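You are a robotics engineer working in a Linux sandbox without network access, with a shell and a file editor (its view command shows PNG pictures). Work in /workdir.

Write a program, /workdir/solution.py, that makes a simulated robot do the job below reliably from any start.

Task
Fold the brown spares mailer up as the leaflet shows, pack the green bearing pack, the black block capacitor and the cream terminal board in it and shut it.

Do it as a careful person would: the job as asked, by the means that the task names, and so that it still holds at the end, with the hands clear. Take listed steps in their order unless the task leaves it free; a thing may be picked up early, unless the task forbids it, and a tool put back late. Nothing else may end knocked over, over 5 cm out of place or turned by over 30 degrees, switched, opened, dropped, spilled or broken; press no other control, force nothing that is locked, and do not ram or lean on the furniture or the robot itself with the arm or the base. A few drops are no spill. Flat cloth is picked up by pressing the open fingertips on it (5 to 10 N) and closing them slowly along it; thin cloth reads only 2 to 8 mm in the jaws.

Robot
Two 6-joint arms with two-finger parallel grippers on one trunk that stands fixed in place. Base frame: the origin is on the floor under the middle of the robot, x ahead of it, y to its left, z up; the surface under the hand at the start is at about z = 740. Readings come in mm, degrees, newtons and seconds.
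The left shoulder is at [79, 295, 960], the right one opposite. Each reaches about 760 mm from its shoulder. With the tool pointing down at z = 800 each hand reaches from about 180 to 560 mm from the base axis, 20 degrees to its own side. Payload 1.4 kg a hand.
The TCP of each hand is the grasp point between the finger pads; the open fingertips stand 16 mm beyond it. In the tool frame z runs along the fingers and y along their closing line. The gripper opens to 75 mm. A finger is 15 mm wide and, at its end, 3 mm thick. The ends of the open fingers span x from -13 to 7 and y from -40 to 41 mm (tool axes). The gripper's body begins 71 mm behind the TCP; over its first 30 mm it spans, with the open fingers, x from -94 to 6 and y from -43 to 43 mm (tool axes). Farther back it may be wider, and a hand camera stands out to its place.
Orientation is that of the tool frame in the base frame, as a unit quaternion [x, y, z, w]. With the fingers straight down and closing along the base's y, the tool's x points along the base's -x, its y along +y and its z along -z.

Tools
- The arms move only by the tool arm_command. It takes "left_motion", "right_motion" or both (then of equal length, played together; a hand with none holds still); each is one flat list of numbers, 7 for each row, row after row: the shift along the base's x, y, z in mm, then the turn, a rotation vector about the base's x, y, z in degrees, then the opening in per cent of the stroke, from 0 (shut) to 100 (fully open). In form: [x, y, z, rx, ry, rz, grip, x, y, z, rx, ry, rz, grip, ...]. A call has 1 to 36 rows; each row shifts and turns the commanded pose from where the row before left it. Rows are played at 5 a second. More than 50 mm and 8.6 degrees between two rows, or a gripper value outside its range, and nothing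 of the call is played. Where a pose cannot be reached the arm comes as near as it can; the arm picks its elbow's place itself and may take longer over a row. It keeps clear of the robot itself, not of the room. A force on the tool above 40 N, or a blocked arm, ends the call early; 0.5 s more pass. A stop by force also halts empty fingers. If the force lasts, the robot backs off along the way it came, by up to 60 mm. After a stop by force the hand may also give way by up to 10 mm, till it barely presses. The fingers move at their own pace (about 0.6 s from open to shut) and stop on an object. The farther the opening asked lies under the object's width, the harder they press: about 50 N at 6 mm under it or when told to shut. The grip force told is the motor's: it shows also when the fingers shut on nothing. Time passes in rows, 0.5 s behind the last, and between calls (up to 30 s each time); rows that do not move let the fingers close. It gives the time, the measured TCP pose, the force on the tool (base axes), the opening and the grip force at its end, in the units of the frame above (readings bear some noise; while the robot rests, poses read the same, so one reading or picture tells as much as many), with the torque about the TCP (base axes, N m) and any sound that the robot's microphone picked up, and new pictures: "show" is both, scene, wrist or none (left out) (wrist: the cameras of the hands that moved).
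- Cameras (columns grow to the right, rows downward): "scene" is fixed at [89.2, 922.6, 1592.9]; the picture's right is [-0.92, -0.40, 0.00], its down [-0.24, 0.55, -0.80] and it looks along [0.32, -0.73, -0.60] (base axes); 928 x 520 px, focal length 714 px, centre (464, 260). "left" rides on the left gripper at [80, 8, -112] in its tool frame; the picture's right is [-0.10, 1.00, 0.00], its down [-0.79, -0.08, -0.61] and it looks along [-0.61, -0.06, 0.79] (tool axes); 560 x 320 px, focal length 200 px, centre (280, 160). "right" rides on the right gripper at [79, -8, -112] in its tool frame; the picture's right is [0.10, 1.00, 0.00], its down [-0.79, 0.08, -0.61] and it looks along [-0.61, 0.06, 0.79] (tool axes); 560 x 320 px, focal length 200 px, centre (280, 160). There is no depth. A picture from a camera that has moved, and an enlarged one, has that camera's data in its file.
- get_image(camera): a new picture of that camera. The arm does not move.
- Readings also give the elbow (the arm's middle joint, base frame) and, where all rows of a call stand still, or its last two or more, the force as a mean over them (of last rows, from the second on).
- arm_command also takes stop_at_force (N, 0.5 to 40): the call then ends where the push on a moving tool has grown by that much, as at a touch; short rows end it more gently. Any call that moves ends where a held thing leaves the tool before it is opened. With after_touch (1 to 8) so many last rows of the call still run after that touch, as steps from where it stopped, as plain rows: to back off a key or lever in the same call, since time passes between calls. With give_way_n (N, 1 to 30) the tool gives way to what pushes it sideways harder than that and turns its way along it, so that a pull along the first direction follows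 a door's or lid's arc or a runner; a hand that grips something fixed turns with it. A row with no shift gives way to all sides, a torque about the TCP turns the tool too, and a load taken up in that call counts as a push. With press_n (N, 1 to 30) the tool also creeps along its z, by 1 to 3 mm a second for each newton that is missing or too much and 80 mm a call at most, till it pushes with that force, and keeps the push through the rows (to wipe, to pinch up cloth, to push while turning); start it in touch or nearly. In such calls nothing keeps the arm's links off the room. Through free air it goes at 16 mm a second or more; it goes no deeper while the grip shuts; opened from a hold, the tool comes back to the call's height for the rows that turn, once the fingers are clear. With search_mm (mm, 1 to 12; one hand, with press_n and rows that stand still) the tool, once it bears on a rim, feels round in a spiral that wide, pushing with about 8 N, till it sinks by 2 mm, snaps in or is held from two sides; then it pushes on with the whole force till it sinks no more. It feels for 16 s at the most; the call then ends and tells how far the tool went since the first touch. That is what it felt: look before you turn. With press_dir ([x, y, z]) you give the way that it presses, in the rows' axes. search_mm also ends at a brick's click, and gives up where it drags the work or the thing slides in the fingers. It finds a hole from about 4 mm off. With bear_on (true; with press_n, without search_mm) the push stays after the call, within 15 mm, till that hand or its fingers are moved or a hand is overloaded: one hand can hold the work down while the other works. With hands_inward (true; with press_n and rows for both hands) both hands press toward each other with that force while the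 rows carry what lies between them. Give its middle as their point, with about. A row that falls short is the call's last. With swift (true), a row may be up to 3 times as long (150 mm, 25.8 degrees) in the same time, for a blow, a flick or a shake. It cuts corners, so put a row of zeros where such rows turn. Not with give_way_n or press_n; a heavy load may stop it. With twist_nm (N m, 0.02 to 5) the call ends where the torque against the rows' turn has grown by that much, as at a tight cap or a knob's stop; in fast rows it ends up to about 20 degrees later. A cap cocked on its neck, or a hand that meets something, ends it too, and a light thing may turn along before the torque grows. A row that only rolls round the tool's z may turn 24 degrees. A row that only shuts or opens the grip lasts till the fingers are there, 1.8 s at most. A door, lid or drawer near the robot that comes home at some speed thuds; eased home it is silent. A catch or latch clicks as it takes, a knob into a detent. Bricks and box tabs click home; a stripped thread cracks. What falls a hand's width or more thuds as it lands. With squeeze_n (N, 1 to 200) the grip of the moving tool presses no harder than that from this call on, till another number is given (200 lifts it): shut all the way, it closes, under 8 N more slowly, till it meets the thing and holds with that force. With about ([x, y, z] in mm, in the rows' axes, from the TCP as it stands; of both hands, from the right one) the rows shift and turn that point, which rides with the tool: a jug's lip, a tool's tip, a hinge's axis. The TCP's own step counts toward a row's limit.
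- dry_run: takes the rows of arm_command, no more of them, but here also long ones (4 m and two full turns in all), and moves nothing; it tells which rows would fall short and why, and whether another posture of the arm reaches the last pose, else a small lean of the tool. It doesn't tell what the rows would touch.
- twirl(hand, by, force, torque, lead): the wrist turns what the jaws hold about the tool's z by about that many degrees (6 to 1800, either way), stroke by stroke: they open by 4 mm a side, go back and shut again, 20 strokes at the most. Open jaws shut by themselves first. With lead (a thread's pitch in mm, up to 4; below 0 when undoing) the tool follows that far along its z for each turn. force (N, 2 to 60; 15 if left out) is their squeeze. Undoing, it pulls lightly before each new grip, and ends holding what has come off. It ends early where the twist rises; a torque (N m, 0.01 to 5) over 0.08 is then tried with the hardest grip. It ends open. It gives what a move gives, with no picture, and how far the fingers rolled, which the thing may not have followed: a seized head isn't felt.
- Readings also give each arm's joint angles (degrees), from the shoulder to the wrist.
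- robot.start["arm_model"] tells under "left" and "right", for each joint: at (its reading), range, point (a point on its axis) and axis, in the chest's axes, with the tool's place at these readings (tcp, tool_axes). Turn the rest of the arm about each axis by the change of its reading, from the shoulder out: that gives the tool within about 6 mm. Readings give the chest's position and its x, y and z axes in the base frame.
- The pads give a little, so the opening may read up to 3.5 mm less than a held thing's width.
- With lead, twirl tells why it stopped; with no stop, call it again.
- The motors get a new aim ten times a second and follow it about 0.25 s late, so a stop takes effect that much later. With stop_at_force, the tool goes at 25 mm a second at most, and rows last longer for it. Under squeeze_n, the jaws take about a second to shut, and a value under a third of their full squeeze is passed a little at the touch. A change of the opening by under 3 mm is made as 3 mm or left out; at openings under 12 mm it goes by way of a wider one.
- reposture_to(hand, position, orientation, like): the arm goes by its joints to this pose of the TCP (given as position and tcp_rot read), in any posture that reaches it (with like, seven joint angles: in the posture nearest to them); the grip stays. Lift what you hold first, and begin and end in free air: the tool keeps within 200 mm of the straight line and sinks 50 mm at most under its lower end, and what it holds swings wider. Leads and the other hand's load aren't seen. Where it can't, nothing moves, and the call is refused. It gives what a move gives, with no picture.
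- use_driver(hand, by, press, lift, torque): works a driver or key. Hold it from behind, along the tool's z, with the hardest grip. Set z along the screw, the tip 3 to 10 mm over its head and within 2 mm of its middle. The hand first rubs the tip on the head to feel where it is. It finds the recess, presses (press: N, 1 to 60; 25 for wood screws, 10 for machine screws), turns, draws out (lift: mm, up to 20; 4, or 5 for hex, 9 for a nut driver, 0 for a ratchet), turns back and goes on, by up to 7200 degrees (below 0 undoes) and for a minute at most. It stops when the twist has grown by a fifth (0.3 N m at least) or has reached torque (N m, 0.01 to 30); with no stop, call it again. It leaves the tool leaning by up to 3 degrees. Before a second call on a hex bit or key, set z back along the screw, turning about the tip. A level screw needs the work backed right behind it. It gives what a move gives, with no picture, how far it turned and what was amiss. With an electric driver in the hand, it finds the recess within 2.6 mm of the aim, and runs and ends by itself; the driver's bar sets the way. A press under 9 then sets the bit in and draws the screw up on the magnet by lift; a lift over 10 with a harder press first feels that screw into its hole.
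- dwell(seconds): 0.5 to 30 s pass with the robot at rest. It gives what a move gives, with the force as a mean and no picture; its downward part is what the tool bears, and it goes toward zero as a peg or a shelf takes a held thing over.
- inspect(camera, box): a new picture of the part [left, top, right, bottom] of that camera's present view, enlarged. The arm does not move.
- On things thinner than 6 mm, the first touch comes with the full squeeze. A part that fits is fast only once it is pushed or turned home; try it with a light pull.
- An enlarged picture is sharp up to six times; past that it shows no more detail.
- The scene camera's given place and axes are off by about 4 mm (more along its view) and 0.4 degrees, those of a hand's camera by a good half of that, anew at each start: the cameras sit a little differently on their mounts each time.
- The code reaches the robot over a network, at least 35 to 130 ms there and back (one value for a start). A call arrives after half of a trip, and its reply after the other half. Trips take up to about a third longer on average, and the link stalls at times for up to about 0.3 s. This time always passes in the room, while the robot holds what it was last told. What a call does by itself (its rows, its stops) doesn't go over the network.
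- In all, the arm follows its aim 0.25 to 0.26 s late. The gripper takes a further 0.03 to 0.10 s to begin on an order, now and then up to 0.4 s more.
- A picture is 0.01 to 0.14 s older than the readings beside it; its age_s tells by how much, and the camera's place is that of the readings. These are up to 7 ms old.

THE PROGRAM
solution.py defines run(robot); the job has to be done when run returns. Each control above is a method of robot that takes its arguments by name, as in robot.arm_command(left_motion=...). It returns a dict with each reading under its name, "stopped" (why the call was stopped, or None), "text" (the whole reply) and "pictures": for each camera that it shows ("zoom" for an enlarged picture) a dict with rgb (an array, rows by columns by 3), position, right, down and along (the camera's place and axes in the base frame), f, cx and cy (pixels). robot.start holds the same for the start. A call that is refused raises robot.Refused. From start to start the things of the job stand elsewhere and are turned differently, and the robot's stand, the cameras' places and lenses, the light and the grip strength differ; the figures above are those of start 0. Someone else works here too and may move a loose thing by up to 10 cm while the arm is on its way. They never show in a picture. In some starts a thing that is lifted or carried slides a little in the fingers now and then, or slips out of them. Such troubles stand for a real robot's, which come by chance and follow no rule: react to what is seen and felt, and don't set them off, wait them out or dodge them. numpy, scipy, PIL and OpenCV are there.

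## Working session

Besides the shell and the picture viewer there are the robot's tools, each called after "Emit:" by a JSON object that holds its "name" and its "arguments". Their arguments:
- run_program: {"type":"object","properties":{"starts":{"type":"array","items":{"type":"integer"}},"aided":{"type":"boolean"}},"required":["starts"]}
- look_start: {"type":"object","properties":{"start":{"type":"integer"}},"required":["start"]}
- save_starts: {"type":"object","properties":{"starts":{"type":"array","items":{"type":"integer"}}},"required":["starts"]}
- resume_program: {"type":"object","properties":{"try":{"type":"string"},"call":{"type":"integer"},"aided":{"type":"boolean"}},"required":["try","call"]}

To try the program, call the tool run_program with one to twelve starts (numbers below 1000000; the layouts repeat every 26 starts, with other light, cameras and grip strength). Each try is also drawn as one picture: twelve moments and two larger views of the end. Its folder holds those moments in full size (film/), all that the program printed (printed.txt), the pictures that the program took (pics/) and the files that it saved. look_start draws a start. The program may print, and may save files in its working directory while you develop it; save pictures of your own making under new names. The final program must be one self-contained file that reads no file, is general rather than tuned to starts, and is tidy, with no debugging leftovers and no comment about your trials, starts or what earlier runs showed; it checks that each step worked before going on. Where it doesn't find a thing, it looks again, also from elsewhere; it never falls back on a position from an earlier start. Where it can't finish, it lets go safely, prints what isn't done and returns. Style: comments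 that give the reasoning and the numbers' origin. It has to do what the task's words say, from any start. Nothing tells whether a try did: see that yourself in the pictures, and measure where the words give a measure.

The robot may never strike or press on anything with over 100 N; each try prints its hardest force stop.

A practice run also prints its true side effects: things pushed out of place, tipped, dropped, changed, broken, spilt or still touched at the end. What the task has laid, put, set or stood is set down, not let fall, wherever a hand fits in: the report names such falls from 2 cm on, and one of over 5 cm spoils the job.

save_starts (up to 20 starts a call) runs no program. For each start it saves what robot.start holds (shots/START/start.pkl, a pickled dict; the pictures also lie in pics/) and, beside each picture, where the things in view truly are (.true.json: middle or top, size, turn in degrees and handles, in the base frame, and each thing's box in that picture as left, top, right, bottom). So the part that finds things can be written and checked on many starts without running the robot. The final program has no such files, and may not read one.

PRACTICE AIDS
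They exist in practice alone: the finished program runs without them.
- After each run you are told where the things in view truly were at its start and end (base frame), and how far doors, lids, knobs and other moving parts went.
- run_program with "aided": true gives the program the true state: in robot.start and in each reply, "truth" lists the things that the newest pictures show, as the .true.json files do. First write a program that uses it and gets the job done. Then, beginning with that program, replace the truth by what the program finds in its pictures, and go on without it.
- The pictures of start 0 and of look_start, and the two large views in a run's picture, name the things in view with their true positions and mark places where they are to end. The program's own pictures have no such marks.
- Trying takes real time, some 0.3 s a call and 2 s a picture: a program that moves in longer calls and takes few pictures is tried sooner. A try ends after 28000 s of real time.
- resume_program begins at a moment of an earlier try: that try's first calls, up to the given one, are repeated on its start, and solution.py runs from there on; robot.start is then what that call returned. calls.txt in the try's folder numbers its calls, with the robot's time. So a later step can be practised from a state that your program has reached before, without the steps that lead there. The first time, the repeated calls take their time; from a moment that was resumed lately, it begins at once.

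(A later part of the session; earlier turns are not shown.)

```bash
cd /workdir; cat src/n_lid.py; cat src/dev.py
```

```text
# -------------------------------------------------------------------------------------- the lid

DEPTH = TUCK - LID      # of the lid, from its hinge to the tuck's crease


class LidFrame(Frame):
    """The mailer's frame once the back wall is upright. The lid's angles count from upright toward
    the front."""

    def __init__(self, arm, box):
        super().__init__(box.centre, box.yaw, arm.side)

    def ray(self, angle):
        return self.way(0, -sin(angle), cos(angle))

    def on_lid(self, x, height, lid):
        return self.at(x, WALL + 1, LID - WALL + CARD / 2) + height * self.ray(lid)


class Job(SideFolder):
    def fill(self):
        for effort in range(3):
            if self.box.angles["lid"] < -12:
                break
            self.recentre(effort)
            self.attempt(self.lean_lid, self.right, effort)
            self.look({"lid": -26}, ["lid"])
        self.pack()

    def lean_lid(self, arm, effort):
        """Bend the lid back with the fingertips, out of the way of the hands that pack."""
        f, lid = LidFrame(arm, self.box), self.box.angles["lid"]

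        def before(angle):
            return f.on_lid(62, 72, angle) + 5 * f.ray(angle + 90)

        self.hold_inside(self.other(arm))
        arm.swing(before(lid + 25) + f.way(40, -25, 30), f.aim((-0.68, 0.62, -0.42), -Y), 0).to(before(lid + 25))
        for angle in np.linspace(lid, -54 - 4 * effort, 6):
            arm.to(before(angle), push=np.clip((lid - angle) / 8, 0, 2.5) * f.ray(angle - 90))
        self.insist(arm, 3)
        arm.to(before(-30)).to(before(0)).back(50)
        self.release(arm)

    def flaps(self):
        """A wing under 88 degrees would land on the side wall's top."""
        for arm in (self.right, self.left):
            self.fold({SIDES[arm.side] + "lid wing": (93, 89)}, self.fold_wing, arm)
        save(self, 'wings')  #d
        self.fold({"tuck": (52, 40)}, self.crease_tuck, self.left, also={"lid": -12})
        save(self, 'flaps')  #d

    def shut(self):
        """The fingers feel whether the lid is home, and the pictures show whether it stays so."""
        for effort in range(5):
            self.recentre(effort)
            pressed = self.attempt(self.shut_lid, self.right)
            self.look({"lid": 90, "tuck": 88}, ["lid"])
            if pressed and self.box.angles["lid"] > 85:
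                return
            print('RETRY lid'); save(self, f'retry{self.robot.n}')  #d
        raise Stuck("the lid did not stay shut")

    def fold_wing(self, arm, effort):
        """The other hand clasps its own side wall meanwhile."""
        holder = self.other(arm)
        f = self.box.frame(holder)
        p = f.at(85, -28, 46)
        holder.swing(p + 65 * Z, f.aim((0, sin(40), -cos(40)), -Y), 36).to(p + 25 * Z)
        self.settle(holder, 2)
        holder.to(p, speed=60).wait(3, 6).to(push=-7 * Z)
        self.pinch_wing(arm, min(170, 156 + 6 * effort))
        self.meet()
        holder.to().wait(2, 36).to(by=65 * Z)
        self.lift(arm, 160)

    def pinch_wing(self, arm, top):
        """The hand comes from the side. Its front finger sweeps the wing round while the other goes
        behind the lid; then the jaws close till the wing is at the angle `top`."""
        f = LidFrame(arm, self.box)
        lid, wing = self.box.angles["lid"], self.box.angles[SIDES[arm.side] + "lid wing"]
        up, front = f.ray(lid), f.ray(lid + 90)
        axes = attitude(f.way(-cos(15), 0, 0) - up * sin(15) - front * sin(10), -up)
        across = axes[:, 1] * np.sign(axes[:, 1] @ front)

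        def jaws(x, ahead, gap, push=(0, 0, 0), speed=80):
            """`ahead` is how far the front finger's pad is in front of the lid. The wing is swept
            low down, or the lid would give instead."""
            p = f.on_lid(x, np.interp(x, [42, 77], [56, 36]), lid) + ahead * front
            arm.to(p - gap / 2 * across, axes, gap, push, speed)

        def behind(angle):
            """The jaws whose front finger bears on the wing at this angle, 37 mm from its crease."""
            ahead = 37 * sin(angle) - 3 * cos(angle) + np.interp(angle, [0, 20, 60, 100], [0, 10, 8, 0])
            gap = max(30, ahead + np.interp(angle, [70, 120], [20, 8]))
            return WING + 37 * cos(angle) + 2 * sin(angle), ahead, gap

        x, ahead, gap = (113, -16, 30) if wing < 40 else behind(wing - 25)
        arm.swing(f.on_lid(155, 70, lid) + (ahead - 10) * front - gap / 2 * across, axes, gap)
        jaws(x, ahead, gap)
        self.settle(arm, 3)
        for angle in range(0 if wing < 40 else 80, 121, 20):
            force = np.clip((angle - wing) / 10, 0, 2.8)
            jaws(*behind(angle), force * (f.way(-sin(angle), 0, 0) + max(0, cos(angle)) * front), 30 + angle / 3)
        ahead = 48.8 * sin(top) - 5
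        jaws(42, 30, 39, f.way(-2, 0, 0))
        jaws(26, 27, 37, f.way(-2, 0, 0))
        jaws(26, ahead, ahead + 11)
        arm.wait(2)
        self.probe(arm, 'wing pinched')  #d
        self.dwell(6)
        jaws(27, 40, 54)
        jaws(36, 58, OPEN)
        jaws(130, 68, OPEN, speed=150)

    def crease_tuck(self, arm, effort):
        """Pinch the tuck at its crease and roll it forward to 95 degrees. It keeps some 53, so that
        its spring will hold the shut lid against the front wall."""
        f, lid = LidFrame(arm, self.box), self.box.angles["lid"]

        def pose(lid, pitch, gap, beyond=8):
            """The rear finger's pad on the tuck, which points along `pitch`."""
            axes = attitude(-f.ray(pitch) * cos(20) - f.way(sin(20), 0, 0), f.way(1, 0, 0))
            return f.on_lid(15, DEPTH, lid) + beyond * f.ray(pitch) + (gap - CARD) / 2 * f.ray(pitch - 90), axes

        arm.swing(*pose(lid, lid + 38, 60, 75), 60).to(*pose(lid, lid + 38, 60, 25))
        self.settle(arm, 2.5)
        arm.to(*pose(lid, lid + 38, 60), speed=60)
        for gap in (45, 33, 22, 12, 3):
            arm.to(*pose(lid, lid + 38, gap), gap)
        arm.wait(2, 0)
        self.probe(arm, 'tuck pinched')  #d
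        self.play()
        bend = 170 * np.cross(f.ray(0), f.ray(90))
        for angles in np.linspace((lid, lid + 38), (-14, 78), 6)[1:]:
            arm.to(*pose(*angles, CARD), push=np.r_[-4 * Z, bend])
        self.probe(arm, 'tuck folded')  #d
        self.dwell(6)
        arm.to(*pose(-12, 60, CARD), push=-4 * Z).to(*pose(-9, 46, CARD), push=-3 * Z).to().wait(2, 30).back(70)

    def back_up(self, arm):
        """Stand the fingertips on the table against the back wall, so the box can't slide that way."""
        f = self.box.frame(arm)
        axes = f.aim((-1.6, -0.08, -1), -Y)
        p = f.at(15, WALL + CARD / 2 + 5, 0) + lowest(axes) * Z
        arm.swing(p + f.way(130, 20, 110), axes, 0).to(p + f.way(20, 20, 40)).to(p + f.way(0, 12, 6))
        self.settle(arm, 2)
        arm.to(p + f.way(0, -2, 4), speed=25).wait(1).to(p, push=-min(12, arm.firmest()) * Z)

    def shut_lid(self, arm):
        """The front fingertip sticks on the tuck and steers both creases: the tuck has to be at
        103 degrees or more to pass inside the front wall. The lid is caged between the fingers till
        the tuck is in; then the rear finger presses it home."""
        f, radius = LidFrame(arm, self.box), 36
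        lid0 = self.box.angles["lid"]
        tuck0 = min(self.box.angles["tuck"], 73)    # it is seen edge on, and never keeps more
        cage = 2 * radius * cos(113 / 2) + CARD * sin(113 / 2)
        lead = np.zeros(3)

        def on_tuck(lid, tuck, clear=0):
            return (f.on_lid(8, DEPTH, lid) + radius * f.ray(lid + tuck)
                    + (CARD / 2 + clear) * f.ray(lid + tuck - 90))

        def on_back(lid):
            return f.on_lid(8, DEPTH - radius, lid) + CARD / 2 * f.ray(lid - 90)

        def pose(front, pitch, gap=cage):
            """The hand whose front fingertip's lowest corner is at this point."""
            axes = attitude(f.ray(180 + pitch) * cos(22) - f.way(sin(22), 0, 0), f.way(1, 0, 0))
            return front + gap / 2 * f.ray(pitch - 90) - 5 * axes[:, 0], axes, gap

        def balance(lid, tuck):
            """The push on the tuck that matches both creases' moments."""
            square = YIELD * 145 / radius * np.clip((tuck - tuck0) / 42, 0, 1)
            hinge = YIELD * 154 * np.clip((lid - lid0) / 20, 0, 1)
            along = (hinge - square * (radius + DEPTH * cos(tuck))) / (DEPTH * sin(tuck))
            return square * f.ray(lid + tuck + 90) + along * f.ray(lid + tuck)

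        def follow(p, axes, gap, push, tries):
            """The wrist gives by 4 mm a newton, so what the hand misses is added to its aim."""
            for _ in range(tries):
                arm.to(p + lead, axes, gap, push, speed=50)
                self.play()
                miss = f.way(*(f.axes.T @ (p - arm.pose()[0]) * [0, 1, 1]))
                lead[:] = np.clip(lead + 0.7 * miss, -18, 18)
                if np.linalg.norm(miss) < 2:
                    break
            return np.linalg.norm(miss)

        if lid0 > 68:       # the tuck is in already
            self.press(arm, on_back(lid0), pose(on_back(lid0), 0)[1], 8)
            arm.to(on_back(91), push=-12 * Z, speed=30)
        else:
            if lid0 > 10:   # then the push on the tuck is level enough to slide the box
                self.back_up(self.other(arm))
                self.meet()
            arm.swing(*pose(on_tuck(lid0, tuck0, 32), 22)).to(*pose(on_tuck(lid0, tuck0, 10), 22))
            self.settle(arm, 2)
            if -10 < lid0 < 10:     # creasing the tuck has drawn it back, which leaves 12 degrees of slack
                follow(*pose(on_tuck(lid0, tuck0), 22), np.zeros(3), 1)
                lid0, tuck0 = lid0 + 12, tuck0 + 4
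            # Unless the lid is bent some 24 degrees by the time the tuck is square, the push is not
            # within the fingertip's friction. The cage closes early, while its push is still mostly
            # downward and doesn't slide the box.
            caged = max(38, min(lid0 + 44, 50), lid0 + 8)
            tucks = np.maximum.accumulate([tuck0, tuck0 + 14, 82, 90, 95, 104, 113])
            for part, tuck in zip((0, 0.1, 0.24, 0.44, 0.72, 0.9, 1), tucks):
                lid = np.interp(part, [0, 0.44, 1], [lid0, lid0 + min(24, 0.6 * (caged - lid0)), caged])
                pitch = np.interp(part, [0, 0.72, 1], [22, 15, caged - 33.5])
                follow(*pose(on_tuck(lid, tuck), pitch), balance(lid, tuck), 1 if part < 1 else 3)
                if part in (0, 0.44, 1) or lid0 > 0: self.probe(arm, f'{lid:.0f} {tuck:.0f}', [arm.name]); print('lead', lead)  #d
            for lid in np.linspace(caged, 67, 5)[1:]:
                miss = follow(*pose(on_tuck(lid, 113), lid - 33.5), f.way(0, 1.5, -3), 2 if lid < 67 else 3)
            self.probe(arm, f'{lid:.0f}', [arm.name]); print('lead', lead, miss)  #d
            if miss > 13:
                raise Stopped("the lid does not come down")
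            for lid, pitch, gap in ((72, 22, 46), (77, 11, 58), (83, 3, 72), (91, 0, 72)):
                p, axes, gap = pose(on_back(lid) - gap * f.ray(pitch - 90), pitch, gap)
                arm.to(p + lead / 2, axes, gap, np.r_[-5 * Z, np.cross(gap / 2 * f.ray(pitch - 90), -5 * Z)], 40)
            arm.to(push=-9 * Z)
        self.probe(arm, 'shut', ['scene'])  #d
        self.dwell(8)
        p, axes = arm.pose()
        rear = p + axes[:, 1] * np.sign(axes[:, 1] @ f.way(0, 1, 0)) * arm.opening / 2 - lowest(axes) * Z
        print('ajar %.1f' % (rear - on_back(91))[2])  #d
        if (rear - on_back(91))[2] > 1.5:      # it reads -2 when home, and 3 with the tuck on the wall
            raise Stopped("the lid is not home")
        arm.to(p).to(by=60 * Z, speed=60)
        if self.other(arm).push.any():
            self.other(arm).to().to(by=f.way(-40, 20, 40)).to(by=90 * Z)


def run(robot):
    job = Job(robot)
    steps = [("set the blank out", job.set_out), ("raise the front and back walls", job.walls),
             ("fold the ears in and roll the side walls", job.sides), ("pack the parts", job.fill),
             ("fold the wings and the tuck", job.flaps), ("shut the lid", job.shut)]
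    try:
        while steps:
            steps[0][1]()
            del steps[0]
    except (Stuck, robot.Refused) as trouble:
        with suppress(Stuck, robot.Refused):
            job.retreat()
        print(f"Stopped: {trouble}. Not done: " + "; ".join(name for name, _ in steps) + ".")

# ======== development only
import pickle, sys, traceback, builtins, time
np.set_printoptions(precision=1, suppress=True, linewidth=200)
def print(*a,**k):
    with open('log.txt','a') as f: builtins.print(*a,**k,file=f)
class Counted:
    def __init__(s,robot,n=0): s.robot=robot; s.n=n; s.start=robot.start; s.Refused=robot.Refused; s.T={}; s.told={}; s.gauge=np.zeros(2); s.eat(robot.start)
    def eat(s,r):
        s.seen=set()
        for t in r.get('truth') or []: n=t['name'].replace('brown spares mailer ','').replace(' flap',''); s.T[n]=t; s.seen.add(n)
    def __getattr__(s,k):
        if k.startswith('_'): raise AttributeError(k)
        f=getattr(s.robot,k)
        def call(**kw):
            s.n+=1; r=f(**kw); s.eat(r)
            if 'left_position' in r:
                with open('trace.pkl','ab') as o: pickle.dump((s.n,k,kw,{a:b for a,b in r.items() if a not in('pictures','truth')}),o)
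            for l in r['text'].split('\n'):
                if l=='taken' or 'cx and cy' in l or 'stops so far' in l: continue
                if ':' not in l or 'reach' in l or 'stop' in l or 'sound' in l or 'heard' in l: print('  !!',s.n,l[:260])
            return r
        return call
def short(n): return ''.join(w[0] for w in n.split()).upper() if ' ' in n else n
def true_box(job):
    T=job.robot.T; m=T['brown spares mailer']; b=Mailer(m['centre'][:2]+job.robot.gauge,m['yaw']); b.angles|={n:T[n]['now'] for n in b.angles if n in T}; return b
def tell(job,tag=''):
    rb=job.robot; T=rb.T
    if 'brown spares mailer' not in T: return print(f"[{tag}] c{rb.n} t{job.reply['t']:.0f}")
    m=T['brown spares mailer']; b=true_box(job); new={n:t['now'] for n,t in sorted(T.items()) if 'now' in t and n in rb.seen and abs(t['now']-rb.told.get(n,0))>1.4}; rb.told|=new
    print(f"[{tag}] c{rb.n} t{job.reply['t']:.0f} box({b.centre[0]:.0f},{b.centre[1]:.0f},{m['yaw']:.0f},tilt{m['tilt']:.0f})",' '.join(f"{short(n)}{v:.0f}" for n,v in new.items()))
    for p in job.parts:
        if p.name in rb.seen:
            t=T[p.name]; c=np.array(t['centre'])+[*rb.gauge,0]
            if np.linalg.norm(c-rb.told.get(p.name,0))>2.5:
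                f=b.frame(job.right); rb.told[p.name]=c; print('     ',p.name[:5],c,'yaw',t['yaw'],'in box',f.axes.T@(c-f.origin),'%.0f tilt %.0f'%(wrap(t['yaw']-b.yaw),t['tilt']))
_vi=View.__init__
def _vinit(self,picture,*a,**k):
    _vi(self,picture,*a,**k); self.args=({k:picture[k] for k in('f','cx','cy')}|{'png':cv2.imencode('.png',picture['rgb'][...,::-1])[1]},copy.deepcopy(a),k)
View.__init__=_vinit
def freeze(o):
    if type(o) in(Arm,Mailer,Part,Table): return ('obj',type(o).__name__,o.__dict__)
    if type(o) is View: return ('view',o.args,o.position,o.axes,o.cast)
    if type(o) is dict: return {k:freeze(v) for k,v in o.items()}
    if type(o) is list: return [freeze(v) for v in o]
    return o
def thaw(o):
    if type(o) is tuple and o and isinstance(o[0],str) and o[0]=='obj': c=globals()[o[1]]; n=c.__new__(c); n.__dict__=o[2]; return n
    if type(o) is tuple and o and isinstance(o[0],str) and o[0]=='view':
        p,a,k=o[1]; v=View(p|{'rgb':cv2.imdecode(p['png'],1)[...,::-1]},*a,**k); v.position,v.axes=o[2:4]; return v
    if type(o) is dict: return {k:thaw(v) for k,v in o.items()}
    if type(o) is list: return [thaw(v) for v in o]
    return o
def record(job,kind,views,**more):
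    aided='brown spares mailer' in job.robot.T
    pickle.dump(freeze(dict(views=list(views),box=job.box,parts=job.parts,true=true_box(job) if aided else None,T=job.robot.T,gauge=job.robot.gauge,**more)),open(f'{kind}{job.robot.n:03d}.pkl','wb'))
def shot(job,views,tag):
    I=[cv2.resize(cv2.imdecode(v.args[0]['png'],1),(560,320)) for v in views]
    cv2.imwrite(f'z{job.robot.n:03d}.jpg',cv2.putText(np.hstack(I),f'{job.robot.n} {tag}',(5,25),0,.8,(0,255,255),2))
def differ(b,t): return f"d({b.centre[0]-t.centre[0]:.1f},{b.centre[1]-t.centre[1]:.1f},{wrap(b.yaw-t.yaw):.1f}) "+' '.join(f'{short(n)}{b.angles[n]-t.angles[n]:+.0f}' for n in NAMES if abs(b.angles[n]-t.angles[n])>2.5)
def looked(job,views,expected,loose,share,box):
    record(job,'look',views,expected=expected,loose=loose,found=box); tag=' '.join(map(short,loose)); job.robot.seen=set(job.robot.T); tell(job,'look '+tag); shot(job,views,tag)
    print(f'      share {share:.2f}',f'({box.centre[0]:.0f},{box.centre[1]:.0f},{box.yaw:.0f})',' '.join(f'{short(n)}{box.angles[n]:.0f}' for n in dict.fromkeys([*loose,'front wall','back wall','lid'])),'|',differ(box,true_box(job)) if 'brown spares mailer' in job.robot.T else '')
Job.looked=looked
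def save(job,name):
    job.play(); rb=job.robot
    pickle.dump((rb.n,rb.T,rb.gauge,freeze({k:v for k,v in job.__dict__.items() if k not in('robot','arms','reply')})),open(name+'.pkl','wb')); print('CHECKPOINT',name,'call',rb.n)
def load(robot,name,run):
    n,T,g,d=pickle.load(open(f'/workdir/runs/{run}/{name}.pkl','rb'))
    job=Job.__new__(Job); job.__dict__=thaw(d); job.robot=Counted(robot,n); job.robot.T=T|job.robot.T; job.robot.gauge=g; job.reply=robot.start; job.arms=(job.left,job.right)
    if 'free' not in d: job.goal=complex(*job.box.centre); job.free={k for k in NAMES[1:] if not(k.split()[0] in('left','right') and 'wing' not in k and job.box.angles[k.split()[0]+' outer wall']>80)}
    job.wing_hand=job.right if job.box.angles['right lid wing']>job.box.angles['left lid wing'] else job.left
    return job
def probe(job,arm,tag='',pic=()):
    job.play()
    if pic and 'brown spares mailer' in job.robot.T:
        I=[]; seen=set()
        for cam in pic: I.append(cv2.resize(job.robot.get_image(camera=cam)['pictures'][cam]['rgb'][...,::-1],(560,320))); seen|=job.robot.seen
        job.robot.seen=seen; cv2.imwrite(f'z{job.robot.n:03d}.jpg',cv2.putText(np.hstack(I),f'{job.robot.n} {tag}',(5,25),0,.8,(0,255,255),2))
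    tell(job,tag); a=arm; f=job.box.frame(a)
    J=a.chain(a.q+a.offset,TIP)[2]; lag=np.where(a.heading>0,a.friction[1],a.friction[0])*(a.heading!=0)
    tau=np.radians(a.aim-a.q-lag)*STIFFNESS; w=1/(STIFFNESS*np.abs(FRICTION).mean(0)); F=np.linalg.lstsq(J[:3].T/1000*w[:,None],tau*w,rcond=None)[0]
    print('     ',a.name[0],'tip',f.axes.T@(a.pose()[0]-f.origin),'miss',f.axes.T@a.miss(),'F',f.axes.T@F,'dq',a.wanted-a.q,'gap',a.opening)
Job.probe=probe
_cal=Job.calibrate
def calibrate(job):
    views=_cal(job); T=job.robot.T
    if 'brown spares mailer' in T: m=T['brown spares mailer']; job.robot.gauge=job.box.centre-m['centre'][:2]; print('gauge',job.robot.gauge,job.box.yaw-m['yaw'])
    job.robot.seen=set(T); tell(job,'calibrated'); record(job,'survey',views); return views
Job.calibrate=calibrate
_spot=Job.spot
def spot(job,part,views,guesses,*a,**k):
    record(job,'spot'+part.name[0],views if len(views)<8 else [],guesses=[np.array(g) for g in guesses]); ok=_spot(job,part,views,guesses,*a,**k)
    if len(views)==1: shot(job,views,part.name)
    if part.name in job.robot.T and ok: t=job.robot.T[part.name]; print('      err',part.centre-job.robot.gauge-t['centre'][:2],wrap(part.yaw-t['yaw'],dict(g=90,b=360,c=180)[part.name[0]]))
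    return ok
Job.spot=spot
_flat=Job.look_flat
def look_flat(job): _flat(job); job.robot.seen=set(job.robot.T); tell(job,'flat')
Job.look_flat=look_flat
def guarded(job,steps):
    try:
        for name in steps: t=time.process_time(); (getattr(job,name) if isinstance(name,str) else name)(); print(f'== {name} done, cpu {time.process_time()-t:.0f}')
    except Exception:
        print(traceback.format_exc()); builtins.print('FAILED',traceback.format_exc()[-200:])
        for a in job.arms: a.rows=[]
        job.probe(job.right,'failed',['scene','left','right'])
```

```bash
cd /workdir; cat src/f_watch.py src/h_place.py
```

```text
# Joint readings, the same for both arms. At REST a hand waits high beside the mailer and its camera
# has all of it in view. The SURVEY postures keep each hand to its own side, 75 mm over the table or
# more, and were chosen so that together they best pin down the errors of the working postures.
REST = (16, -9, 98, 76, 77, -37)
SURVEY = [REST, (54, -11, 124, 67, 117, -80), (-2, 49, 65, 73, 55, -93), (-1, 29, 97, 76, 50, -91),
          (46, -3, 150, -7, 119, -56), (54, -15, 144, 35, 140, -8), (12, 51, 78, 76, 54, 47),
          (18, 37, 98, 58, 60, 59), (-28, 18, 123, 25, 29, 93), REST, (12, 15, 138, -15, 53, -33),
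          (14, 12, 136, 4, 43, -45), REST]
ASIDE = (-19, *REST[1:])    # leaves the other hand the whole table
LOOKOUTS = [REST, (-12, 5, 100, 70, 85, -10), (10, 25, 65, 75, 85, 30)]
FIXED = (1e-3, 1e-3)
WIDE = (30, 22, 16, 12, 8, 6, 4, 3, 2, 2)


def sight_blank(view, guesses):
    """Fit this view's camera to the flat blank. Gives the blank's place that did it, the moved view
    and the covariance of its camera, or None if under 90 of the rim's 230 points show."""
    best = (90, None)
    for box in guesses:
        moved = copy.copy(view)
        (found,), covariance = fit(box, [moved], FIXED, {}, WIDE)
        if found > best[0]:
            best = found, (box, moved, covariance[-7:-1, -7:-1])
    return best[1]


def adjust_arm(arm, shots):
    """Find the joints' offsets, the foot's shift and tilt and the camera's mount that bring the
    camera to where each picture of the blank shows it to have been. Gives each picture's misfit."""
    def misfits(values):
        arm.offset, arm.shift, arm.tilt, arm.mount = np.split(values, [6, 9, 11])
        for q, position, axes, weight in shots:
            p, now = arm.camera(q)
            yield weight @ np.r_[axes.T @ (p - position), rotvec(axes.T @ now)]

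    # The errors' usual sizes. The arms' weight tips the trunk forward by about a degree.
    spread = np.repeat([3, 15, 0.6, 2.3, 4.5, 0.25], [6, 3, 2, 2, 1, 3])
    usual = -1.0 * (np.arange(17) == 10)
    values = least_squares(lambda v: np.concatenate([*misfits(v), (v - usual) / spread]),
                           np.r_[arm.offset, arm.shift, arm.tilt, arm.mount], loss="soft_l1",
                           f_scale=2, x_scale="jac", max_nfev=4).x
    return [np.linalg.norm(misfit) for misfit in misfits(values)]


class Watch(Rig):
    """What the cameras tell: the arms' errors, and where the mailer and the parts are."""

    def __init__(self, robot):
        super().__init__(robot)
        self.parts = the_parts()
        self.free = set(NAMES[1:])      # the creases that are not locked yet
        self.eyes = {name: View(picture, picture["position"], camera_axes(picture), (6, 0.5))
                     for name, picture in robot.start["pictures"].items()}

    def give_room(self, arm):
        self.other(arm).posture(ASIDE)

    def stand_by(self, posture=REST):
        """Bring both hands, which are clear of the work, to a posture and let them come to rest.
        One that is across on the other's side goes first."""
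        for arm in sorted(self.arms, key=Arm.across, reverse=True):
            first = arm.across() > 0
            if arm.rows or np.abs(arm.wanted - posture).max() > 1:
                arm.posture(posture, OPEN).wait(2)
            if first:
                self.meet()
        self.play()
        self.regain(posture)

    def view(self, camera, points=None, slack=(1.5, 0.25)):
        """A new view by that camera, enlarged to what shows these points if any are given."""
        eye = self.eyes[camera]
        if camera != "scene":
            eye.position, eye.axes = getattr(self, camera).camera()
        if points is None:
            picture = self.robot.get_image(camera=camera)["pictures"][camera]
        else:
            pixels = eye.project(points)
            low = np.clip(pixels.min(0), 0, eye.size - 60)
            box = [int(v) for v in (*low, *np.clip(pixels.max(0), low + 60, eye.size))]
            picture = self.robot.inspect(camera=camera, box=box)["pictures"]["zoom"]
        hands = self.left.hand() + self.right.hand()
        return View(picture, eye.position, eye.axes, slack, eye.cast, hands)

    def views(self, points=None, posture=REST):
        """Use all three cameras, with the hands in that posture."""
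        self.stand_by(posture)
        return [self.view(camera, points) for camera in self.eyes]

    def round_mailer(self, margin, angles={}):
        axes, origins = self.box.but(angles).placed()
        rim = np.einsum("pij,pj->pi", axes[RIM_PANELS], RIM_POINTS) + origins[RIM_PANELS]
        return np.vstack([rim + margin * way for way in (X, -X, Y, -Y, Z)])

    # ---- calibration

    def calibrate(self):
        """The flat blank is the target: its die-cut is known and it lies on the table. The scene
        camera says where, and both arms are then brought to agree with that. The survey counts
        only if the blank lay still meanwhile."""
        for posture in LOOKOUTS * 2:
            for arm in self.arms:
                arm.posture(posture)
            self.play()
            view = self.view("scene", slack=(6, 0.5))
            if not (seen := sight_blank(view, flat_candidates([view]))):
                continue
            self.box = seen[0]
            view = self.view("scene", self.round_mailer(40), (6, 0.5))
            fit(self.box, [view], (30, 5), {}, WIDE)
            self.eyes["scene"].position, self.eyes["scene"].axes = view.position, view.axes
            views = self.survey()
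            after = copy.copy(self.box)
            (found,), _ = fit(after, [self.view("scene", self.round_mailer(40), FIXED)], (10, 3), {})
            moved = np.linalg.norm(after.centre - self.box.centre) + 3 * abs(after.yaw - self.box.yaw)
            print('   moved', moved, found)  #d
            if views and found > 90 and moved < 2.5:
                return views
        raise Stuck("the flat blank could not be measured")

    def survey(self):
        """Gives the views taken, or none if too few of them agree on an arm's errors."""
        shots, misfits, views = {arm: [] for arm in self.arms}, {}, []
        for posture in SURVEY:
            for arm in self.arms:
                arm.posture(posture, OPEN).wait(2)
            self.play(show="wrist")
            for arm in self.arms:
                view = View(self.reply["pictures"][arm.name], *arm.camera(), (30, 5),
                            self.eyes[arm.name].cast, arm.hand())
                if not (seen := sight_blank(view, [self.box]) or sight_blank(view, flat_candidates([view]))):
                    continue
                box, view, covariance = seen
                back = turn(Z, self.box.yaw - box.yaw)
                view.position = [*self.box.centre, 0] + back @ (view.position - [*box.centre, 0])
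                view.axes = back @ view.axes
                # The readings' rounding adds some 0.07 degree and 0.3 mm to each picture's error.
                weight = np.linalg.cholesky(np.linalg.inv(
                    covariance + np.diag(np.repeat([0.3, 0.07], 3) ** 2))).T
                shots[arm].append((arm.q, view.position, view.axes, weight))
                misfits[arm] = adjust_arm(arm, shots[arm])
                views.append(view)
        for arm in self.arms: print('  ', arm.name, np.array(misfits[arm]), arm.offset, arm.shift, arm.tilt, arm.mount)  #d
        return views if all(np.sum(np.less(misfits.get(arm, []), 5)) >= 6 for arm in self.arms) else []

    # ---- the parts

    def floor_at(self, centre):
        """The height of what a part lies on there: the card, or the table."""
        place = (complex(*centre) - complex(*self.box.centre)) / heading(self.box.yaw)
        panel = SHEET[tuple(np.clip([place.imag + 300, place.real + 300], 0, 599).astype(int))]
        flat = panel and all(abs(self.box.angles[name]) < 25 for name in lineage(NAMES[panel - 1]))
        return TABLE + CARD * bool(flat)

    def spot(self, part, views, guesses, least=1.12):
        """Put the part where it matches the views best near one of the guesses, if well enough."""
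        score, centre, yaw = max((match_part(part, views, guess, self.floor_at(guess))
                                  for guess in guesses), key=lambda match: match[0])
        print('   spot', part.name, f'{score:.2f}', centre, yaw)  #d
        if score > least:
            part.centre, part.yaw, part.floor = centre, yaw, self.floor_at(centre)
            if part.period == 360 and len(views) == 1 and turned_round(views[0], centre, yaw, part.floor):
                part.centre, part.yaw = centre - turn(Z, yaw)[:2, 1] * LUGS, yaw + 180
        return score > least

    def find(self, part, views=()):
        """Seek a part all over the table, from other places too if it doesn't show."""
        views = list(views)
        for posture in [None] * bool(views) + LOOKOUTS:
            views += self.views(posture=posture) if posture else []
            guesses = part_candidates(part, views)
            if self.spot(part, views, guesses):
                return
        raise Stuck(f"the {part.name} was not found")

    # ---- the mailer

    def look(self, expected={}, worked=()):
        """Measure the mailer after a step that worked some creases and should have left these
        angles. If it isn't where it was, it is sought in whole pictures and from other places."""
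        points = np.vstack([self.round_mailer(60), self.round_mailer(60, expected)])
        for posture in [REST, *LOOKOUTS]:
            views = self.views(points, posture)
            score, share, box = locate(self.box.but(expected), views, worked, self.free)
            if share < 0.8 or any(abs(box.angles[name] - expected[name]) > 15 for name in worked):
                score, share, box = max((score, share, box), locate(self.box, views, worked, self.free),
                                        key=lambda match: match[0])
            self.looked(views, expected, worked, share, box)  #d
            if share > 0.7 and (points is None or np.linalg.norm(box.centre - self.box.centre) < 40):
                self.box = box
                return
            points = None
        raise Stuck("the mailer was lost from sight")

    def look_flat(self):
        for posture in LOOKOUTS:
            views = self.views(posture=posture)
            found, box = max(((sum(fit(box, copy.deepcopy(views), (30, 5), {}, WIDE)[0]), box)
                              for box in flat_candidates(views, 2)), key=lambda match: match[0])
            print('   flat', found, box.centre, box.yaw)  #d
            if found > 200:
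                self.box = box.but(self.box.angles)
                return
        raise Stuck("the blank was lost from sight")

# ------------------------------------------------------- bringing the blank in front of the robot

# Places on the right half of the flat blank's rim that a fingertip can push, with the bearing of
# the inward normal there.
RIM = [(40, -114.3, 90), (75, -114.3, 90), (137.3, -80, 180), (165, -53.3, 90), (190, -52, 90),
       (209, 0, 180), (212, 30, 180), (212, -30, 180), (165, 53.3, 270), (190, 52, 270),
       (137.3, 80, 180), (125.8, 182, 180), (105, 207.7, 251), (72.3, 245, 180), (30, 276, 270)]
GYRATION = 135.0    # the mean lever of the table's friction about the centroid
DIG = 0.45          # rubber fingertips grip the table by about 1, so they jam near 1; see Arm.digs
OUTLINE = np.array([complex(*corner[:2]) for *_, outline in PANELS.values() for corner in outline])


def pushes():
    """Contact, inward normal, pole and turn of each push tried. While the fingertip sticks to the
    rim, friction's ellipsoidal limit surface makes the blank turn about a pole fixed in it."""
    found = []
    for x, y, bearing in RIM + [(-x, y, 180 - bearing) for x, y, bearing in RIM]:
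        for slant in (-20, 0, 20):
            contact, force = complex(x, y), heading(bearing + slant)
            rate = (np.conj(contact - CENTROID) * force).imag / GYRATION ** 2
            pole = CENTROID + 1j * force / rate
            found += [(contact, heading(bearing), pole, np.sign(rate) * length / abs(contact - pole))
                      for length in (8, 16, 30, 50, 80, 120, 170)]
    contact, normal, pole, angle = np.array(found).T
    return contact, normal, pole, angle.real


class Placer(Handler):
    def flat_goal(self):
        """A place for the flat blank, clear of the leaflet and other things. Its wings are in easy
        reach at x = 380, but the front of its base has to be on the table."""
        goals = (np.arange(HOME, 340, -5)[:, None] + 1j * np.arange(-25, 16, 10)).ravel()
        room = self.table.at(self.table.room, goals[:, None] + heading(-90) * OUTLINE).min(1)
        best = max(380, self.table.edge + 57)
        return goals[np.argmax(10 * np.minimum(room, 14) - np.abs(goals.real - best) - np.abs(goals.imag + 5))]

    def room(self):
        """The table's room with the parts counted as things in the way."""
        return np.min([self.table.room] + [np.abs(self.table.places - complex(*part.centre)) - 33
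                                           for part in self.parts], axis=0)

    def ranked_pushes(self):
        """The pushes in the order of their worth, looking three pushes ahead."""
        contact, normal, pole, angle = pushes()
        feet = np.array([complex(*arm.points[0][:2]) for arm in self.arms])
        goal, edge, room = self.goal, self.table.edge, self.room()
        centre, yaw = np.array([complex(*self.box.centre)]), np.array([heading(self.box.yaw)])
        start = centre + yaw * CENTROID
        first, total, ranking = np.arange(len(pole))[None], 0, []
        for weight in (1, 1.5, 2):
            centre, yaw = centre[:, None], yaw[:, None]
            path = [centre + yaw * (pole + (contact - pole) * np.exp(1j * angle * part))
                    for part in (0, 0.5, 1)]
            entry = self.table.at(room, path[0] - 18 * yaw * normal)
            poses = [(centre + yaw * pole * (1 - np.exp(1j * angle * part)), yaw * np.exp(1j * angle * part))
                     for part in (0.5, 1)]
            centre, yaw = poses[1]
            middle = centre + yaw * CENTROID
            span = np.abs(np.array(path)[..., None] - feet)
            fine = ((np.real(path).min(0) > max(edge + 15, 235)) & (entry > 14)
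                    & ((span.max(0) < 570) & (span.min(0) > 230)).any(-1)
                    & (middle.real > min(edge + 70, start.real))
                    & (middle.real < max(goal.real + 90, start.real))
                    & (np.abs(middle.imag) < max(70, np.abs(start.imag))))
            off = middle - goal - heading(-90) * CENTROID
            cost = np.sqrt(off.real ** 2 + 0.3 * off.imag ** 2 + (150 * np.angle(yaw * 1j)) ** 2)
            total = np.where(fine, total + weight * np.maximum(cost, 4), np.inf).ravel()
            best = np.argsort(total)[:4000]
            for place, way in poses:
                rim = place.ravel()[best, None] + way.ravel()[best, None] * OUTLINE
                total[best] += 8 * np.maximum(10 - self.table.at(room, rim), 0).sum(1)
            best = best[np.argsort(total[best])][:250]
            first, total = np.broadcast_to(first, fine.shape).ravel()[best, None], total[best, None]
            centre, yaw = centre.ravel()[best], yaw.ravel()[best]
            ranking = [*first[np.isfinite(total)], *ranking]
        return list(dict.fromkeys(ranking))

    def push_blank(self, skip):
        """One push at the rim, with the shut fingertips sliding on the table."""
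        centre, yaw = complex(*self.box.centre), heading(self.box.yaw)
        for index in self.ranked_pushes()[skip:60]:
            contact, normal, pole, angle = (column[index] for column in pushes())
            track = [contact - 18 * normal] + [pole + (contact - 4 * normal - pole) * np.exp(1j * a)
                                               for a in np.linspace(0, angle, 5)]
            track = [np.array([p.real, p.imag, TABLE]) for p in centre + yaw * np.array(track)]
            for roll, lean in product((0, 70, -70), (5, -5, 15, 25, 35)):
                for arm in sorted(self.arms, key=lambda a: np.linalg.norm(a.points[0] - track[3])):
                    out = unit((track[3] - arm.points[0]) * [1, 1, 0])
                    axes = attitude(out * sin(lean) - Z * cos(lean), turn(Z, roll) @ -out)
                    if (all(arm.reaches(p, axes) for p in (track[0], track[5], track[3],
                                                          track[0] + 60 * Z, track[5] + 90 * Z))
                            and all(arm.digs(a, axes, unit(b - a)) < DIG for a, b in zip(track, track[1:]))):
                        print('   push',arm.name,contact,lean,roll,'-> %.0f %.0f %.0f'%((q:=centre+yaw*pole*(1-np.exp(1j*angle))).real,q.imag,self.box.yaw+np.degrees(angle))); self.predicted=q,self.box.yaw+np.degrees(angle)  #d
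                        return self.slide_tip(arm, [p + lowest(axes) * Z for p in track], axes)
        raise Stuck("no hand reaches a rim of the blank to push it into place")

    def slide_tip(self, arm, track, axes):
        self.give_room(arm)
        arm.swing(track[0] + 60 * Z, axes, gap=0).to(track[0] + 8 * Z)
        self.settle(arm, 3)
        arm.to(track[0], speed=40).to(push=-6 * Z)
        for a, b in zip(track, track[1:]):
            arm.to(b, push=-6 * Z + 5 * unit(b - a), speed=70)
        arm.wait(1).to(push=-4 * Z).to(by=3 * Z - 3 * unit(track[-1] - track[-2]))
        self.lift(arm)

    def place_blank(self):
        """Turn the front wall toward the robot, where both hands reach all of the mailer."""
        skip = 0
        self.look_flat()
        for _ in range(25):
            before = self.box
            off = complex(*before.centre) - self.goal
            if abs(off.real) < 8 and abs(off.imag) < 22 and abs(wrap(before.yaw + 90)) < 5:
                return
            self.attempt(self.push_blank, skip)
            self.look_flat()
            moved = np.linalg.norm(self.box.centre - before.centre) + 2 * abs(wrap(self.box.yaw - before.yaw))
            skip = 0 if moved > 2.5 else skip + 1
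        raise Stuck("the blank could not be pushed into place")

    def set_out(self):
        views = self.calibrate()
        for part in self.parts:
            self.find(part, views)
        self.table = Table(views, self.box, self.parts)
        self.goal = self.flat_goal()
        print('edge', self.table.edge, 'goal', self.goal)  #d
        self.park(self.goal)
        self.place_blank()
```

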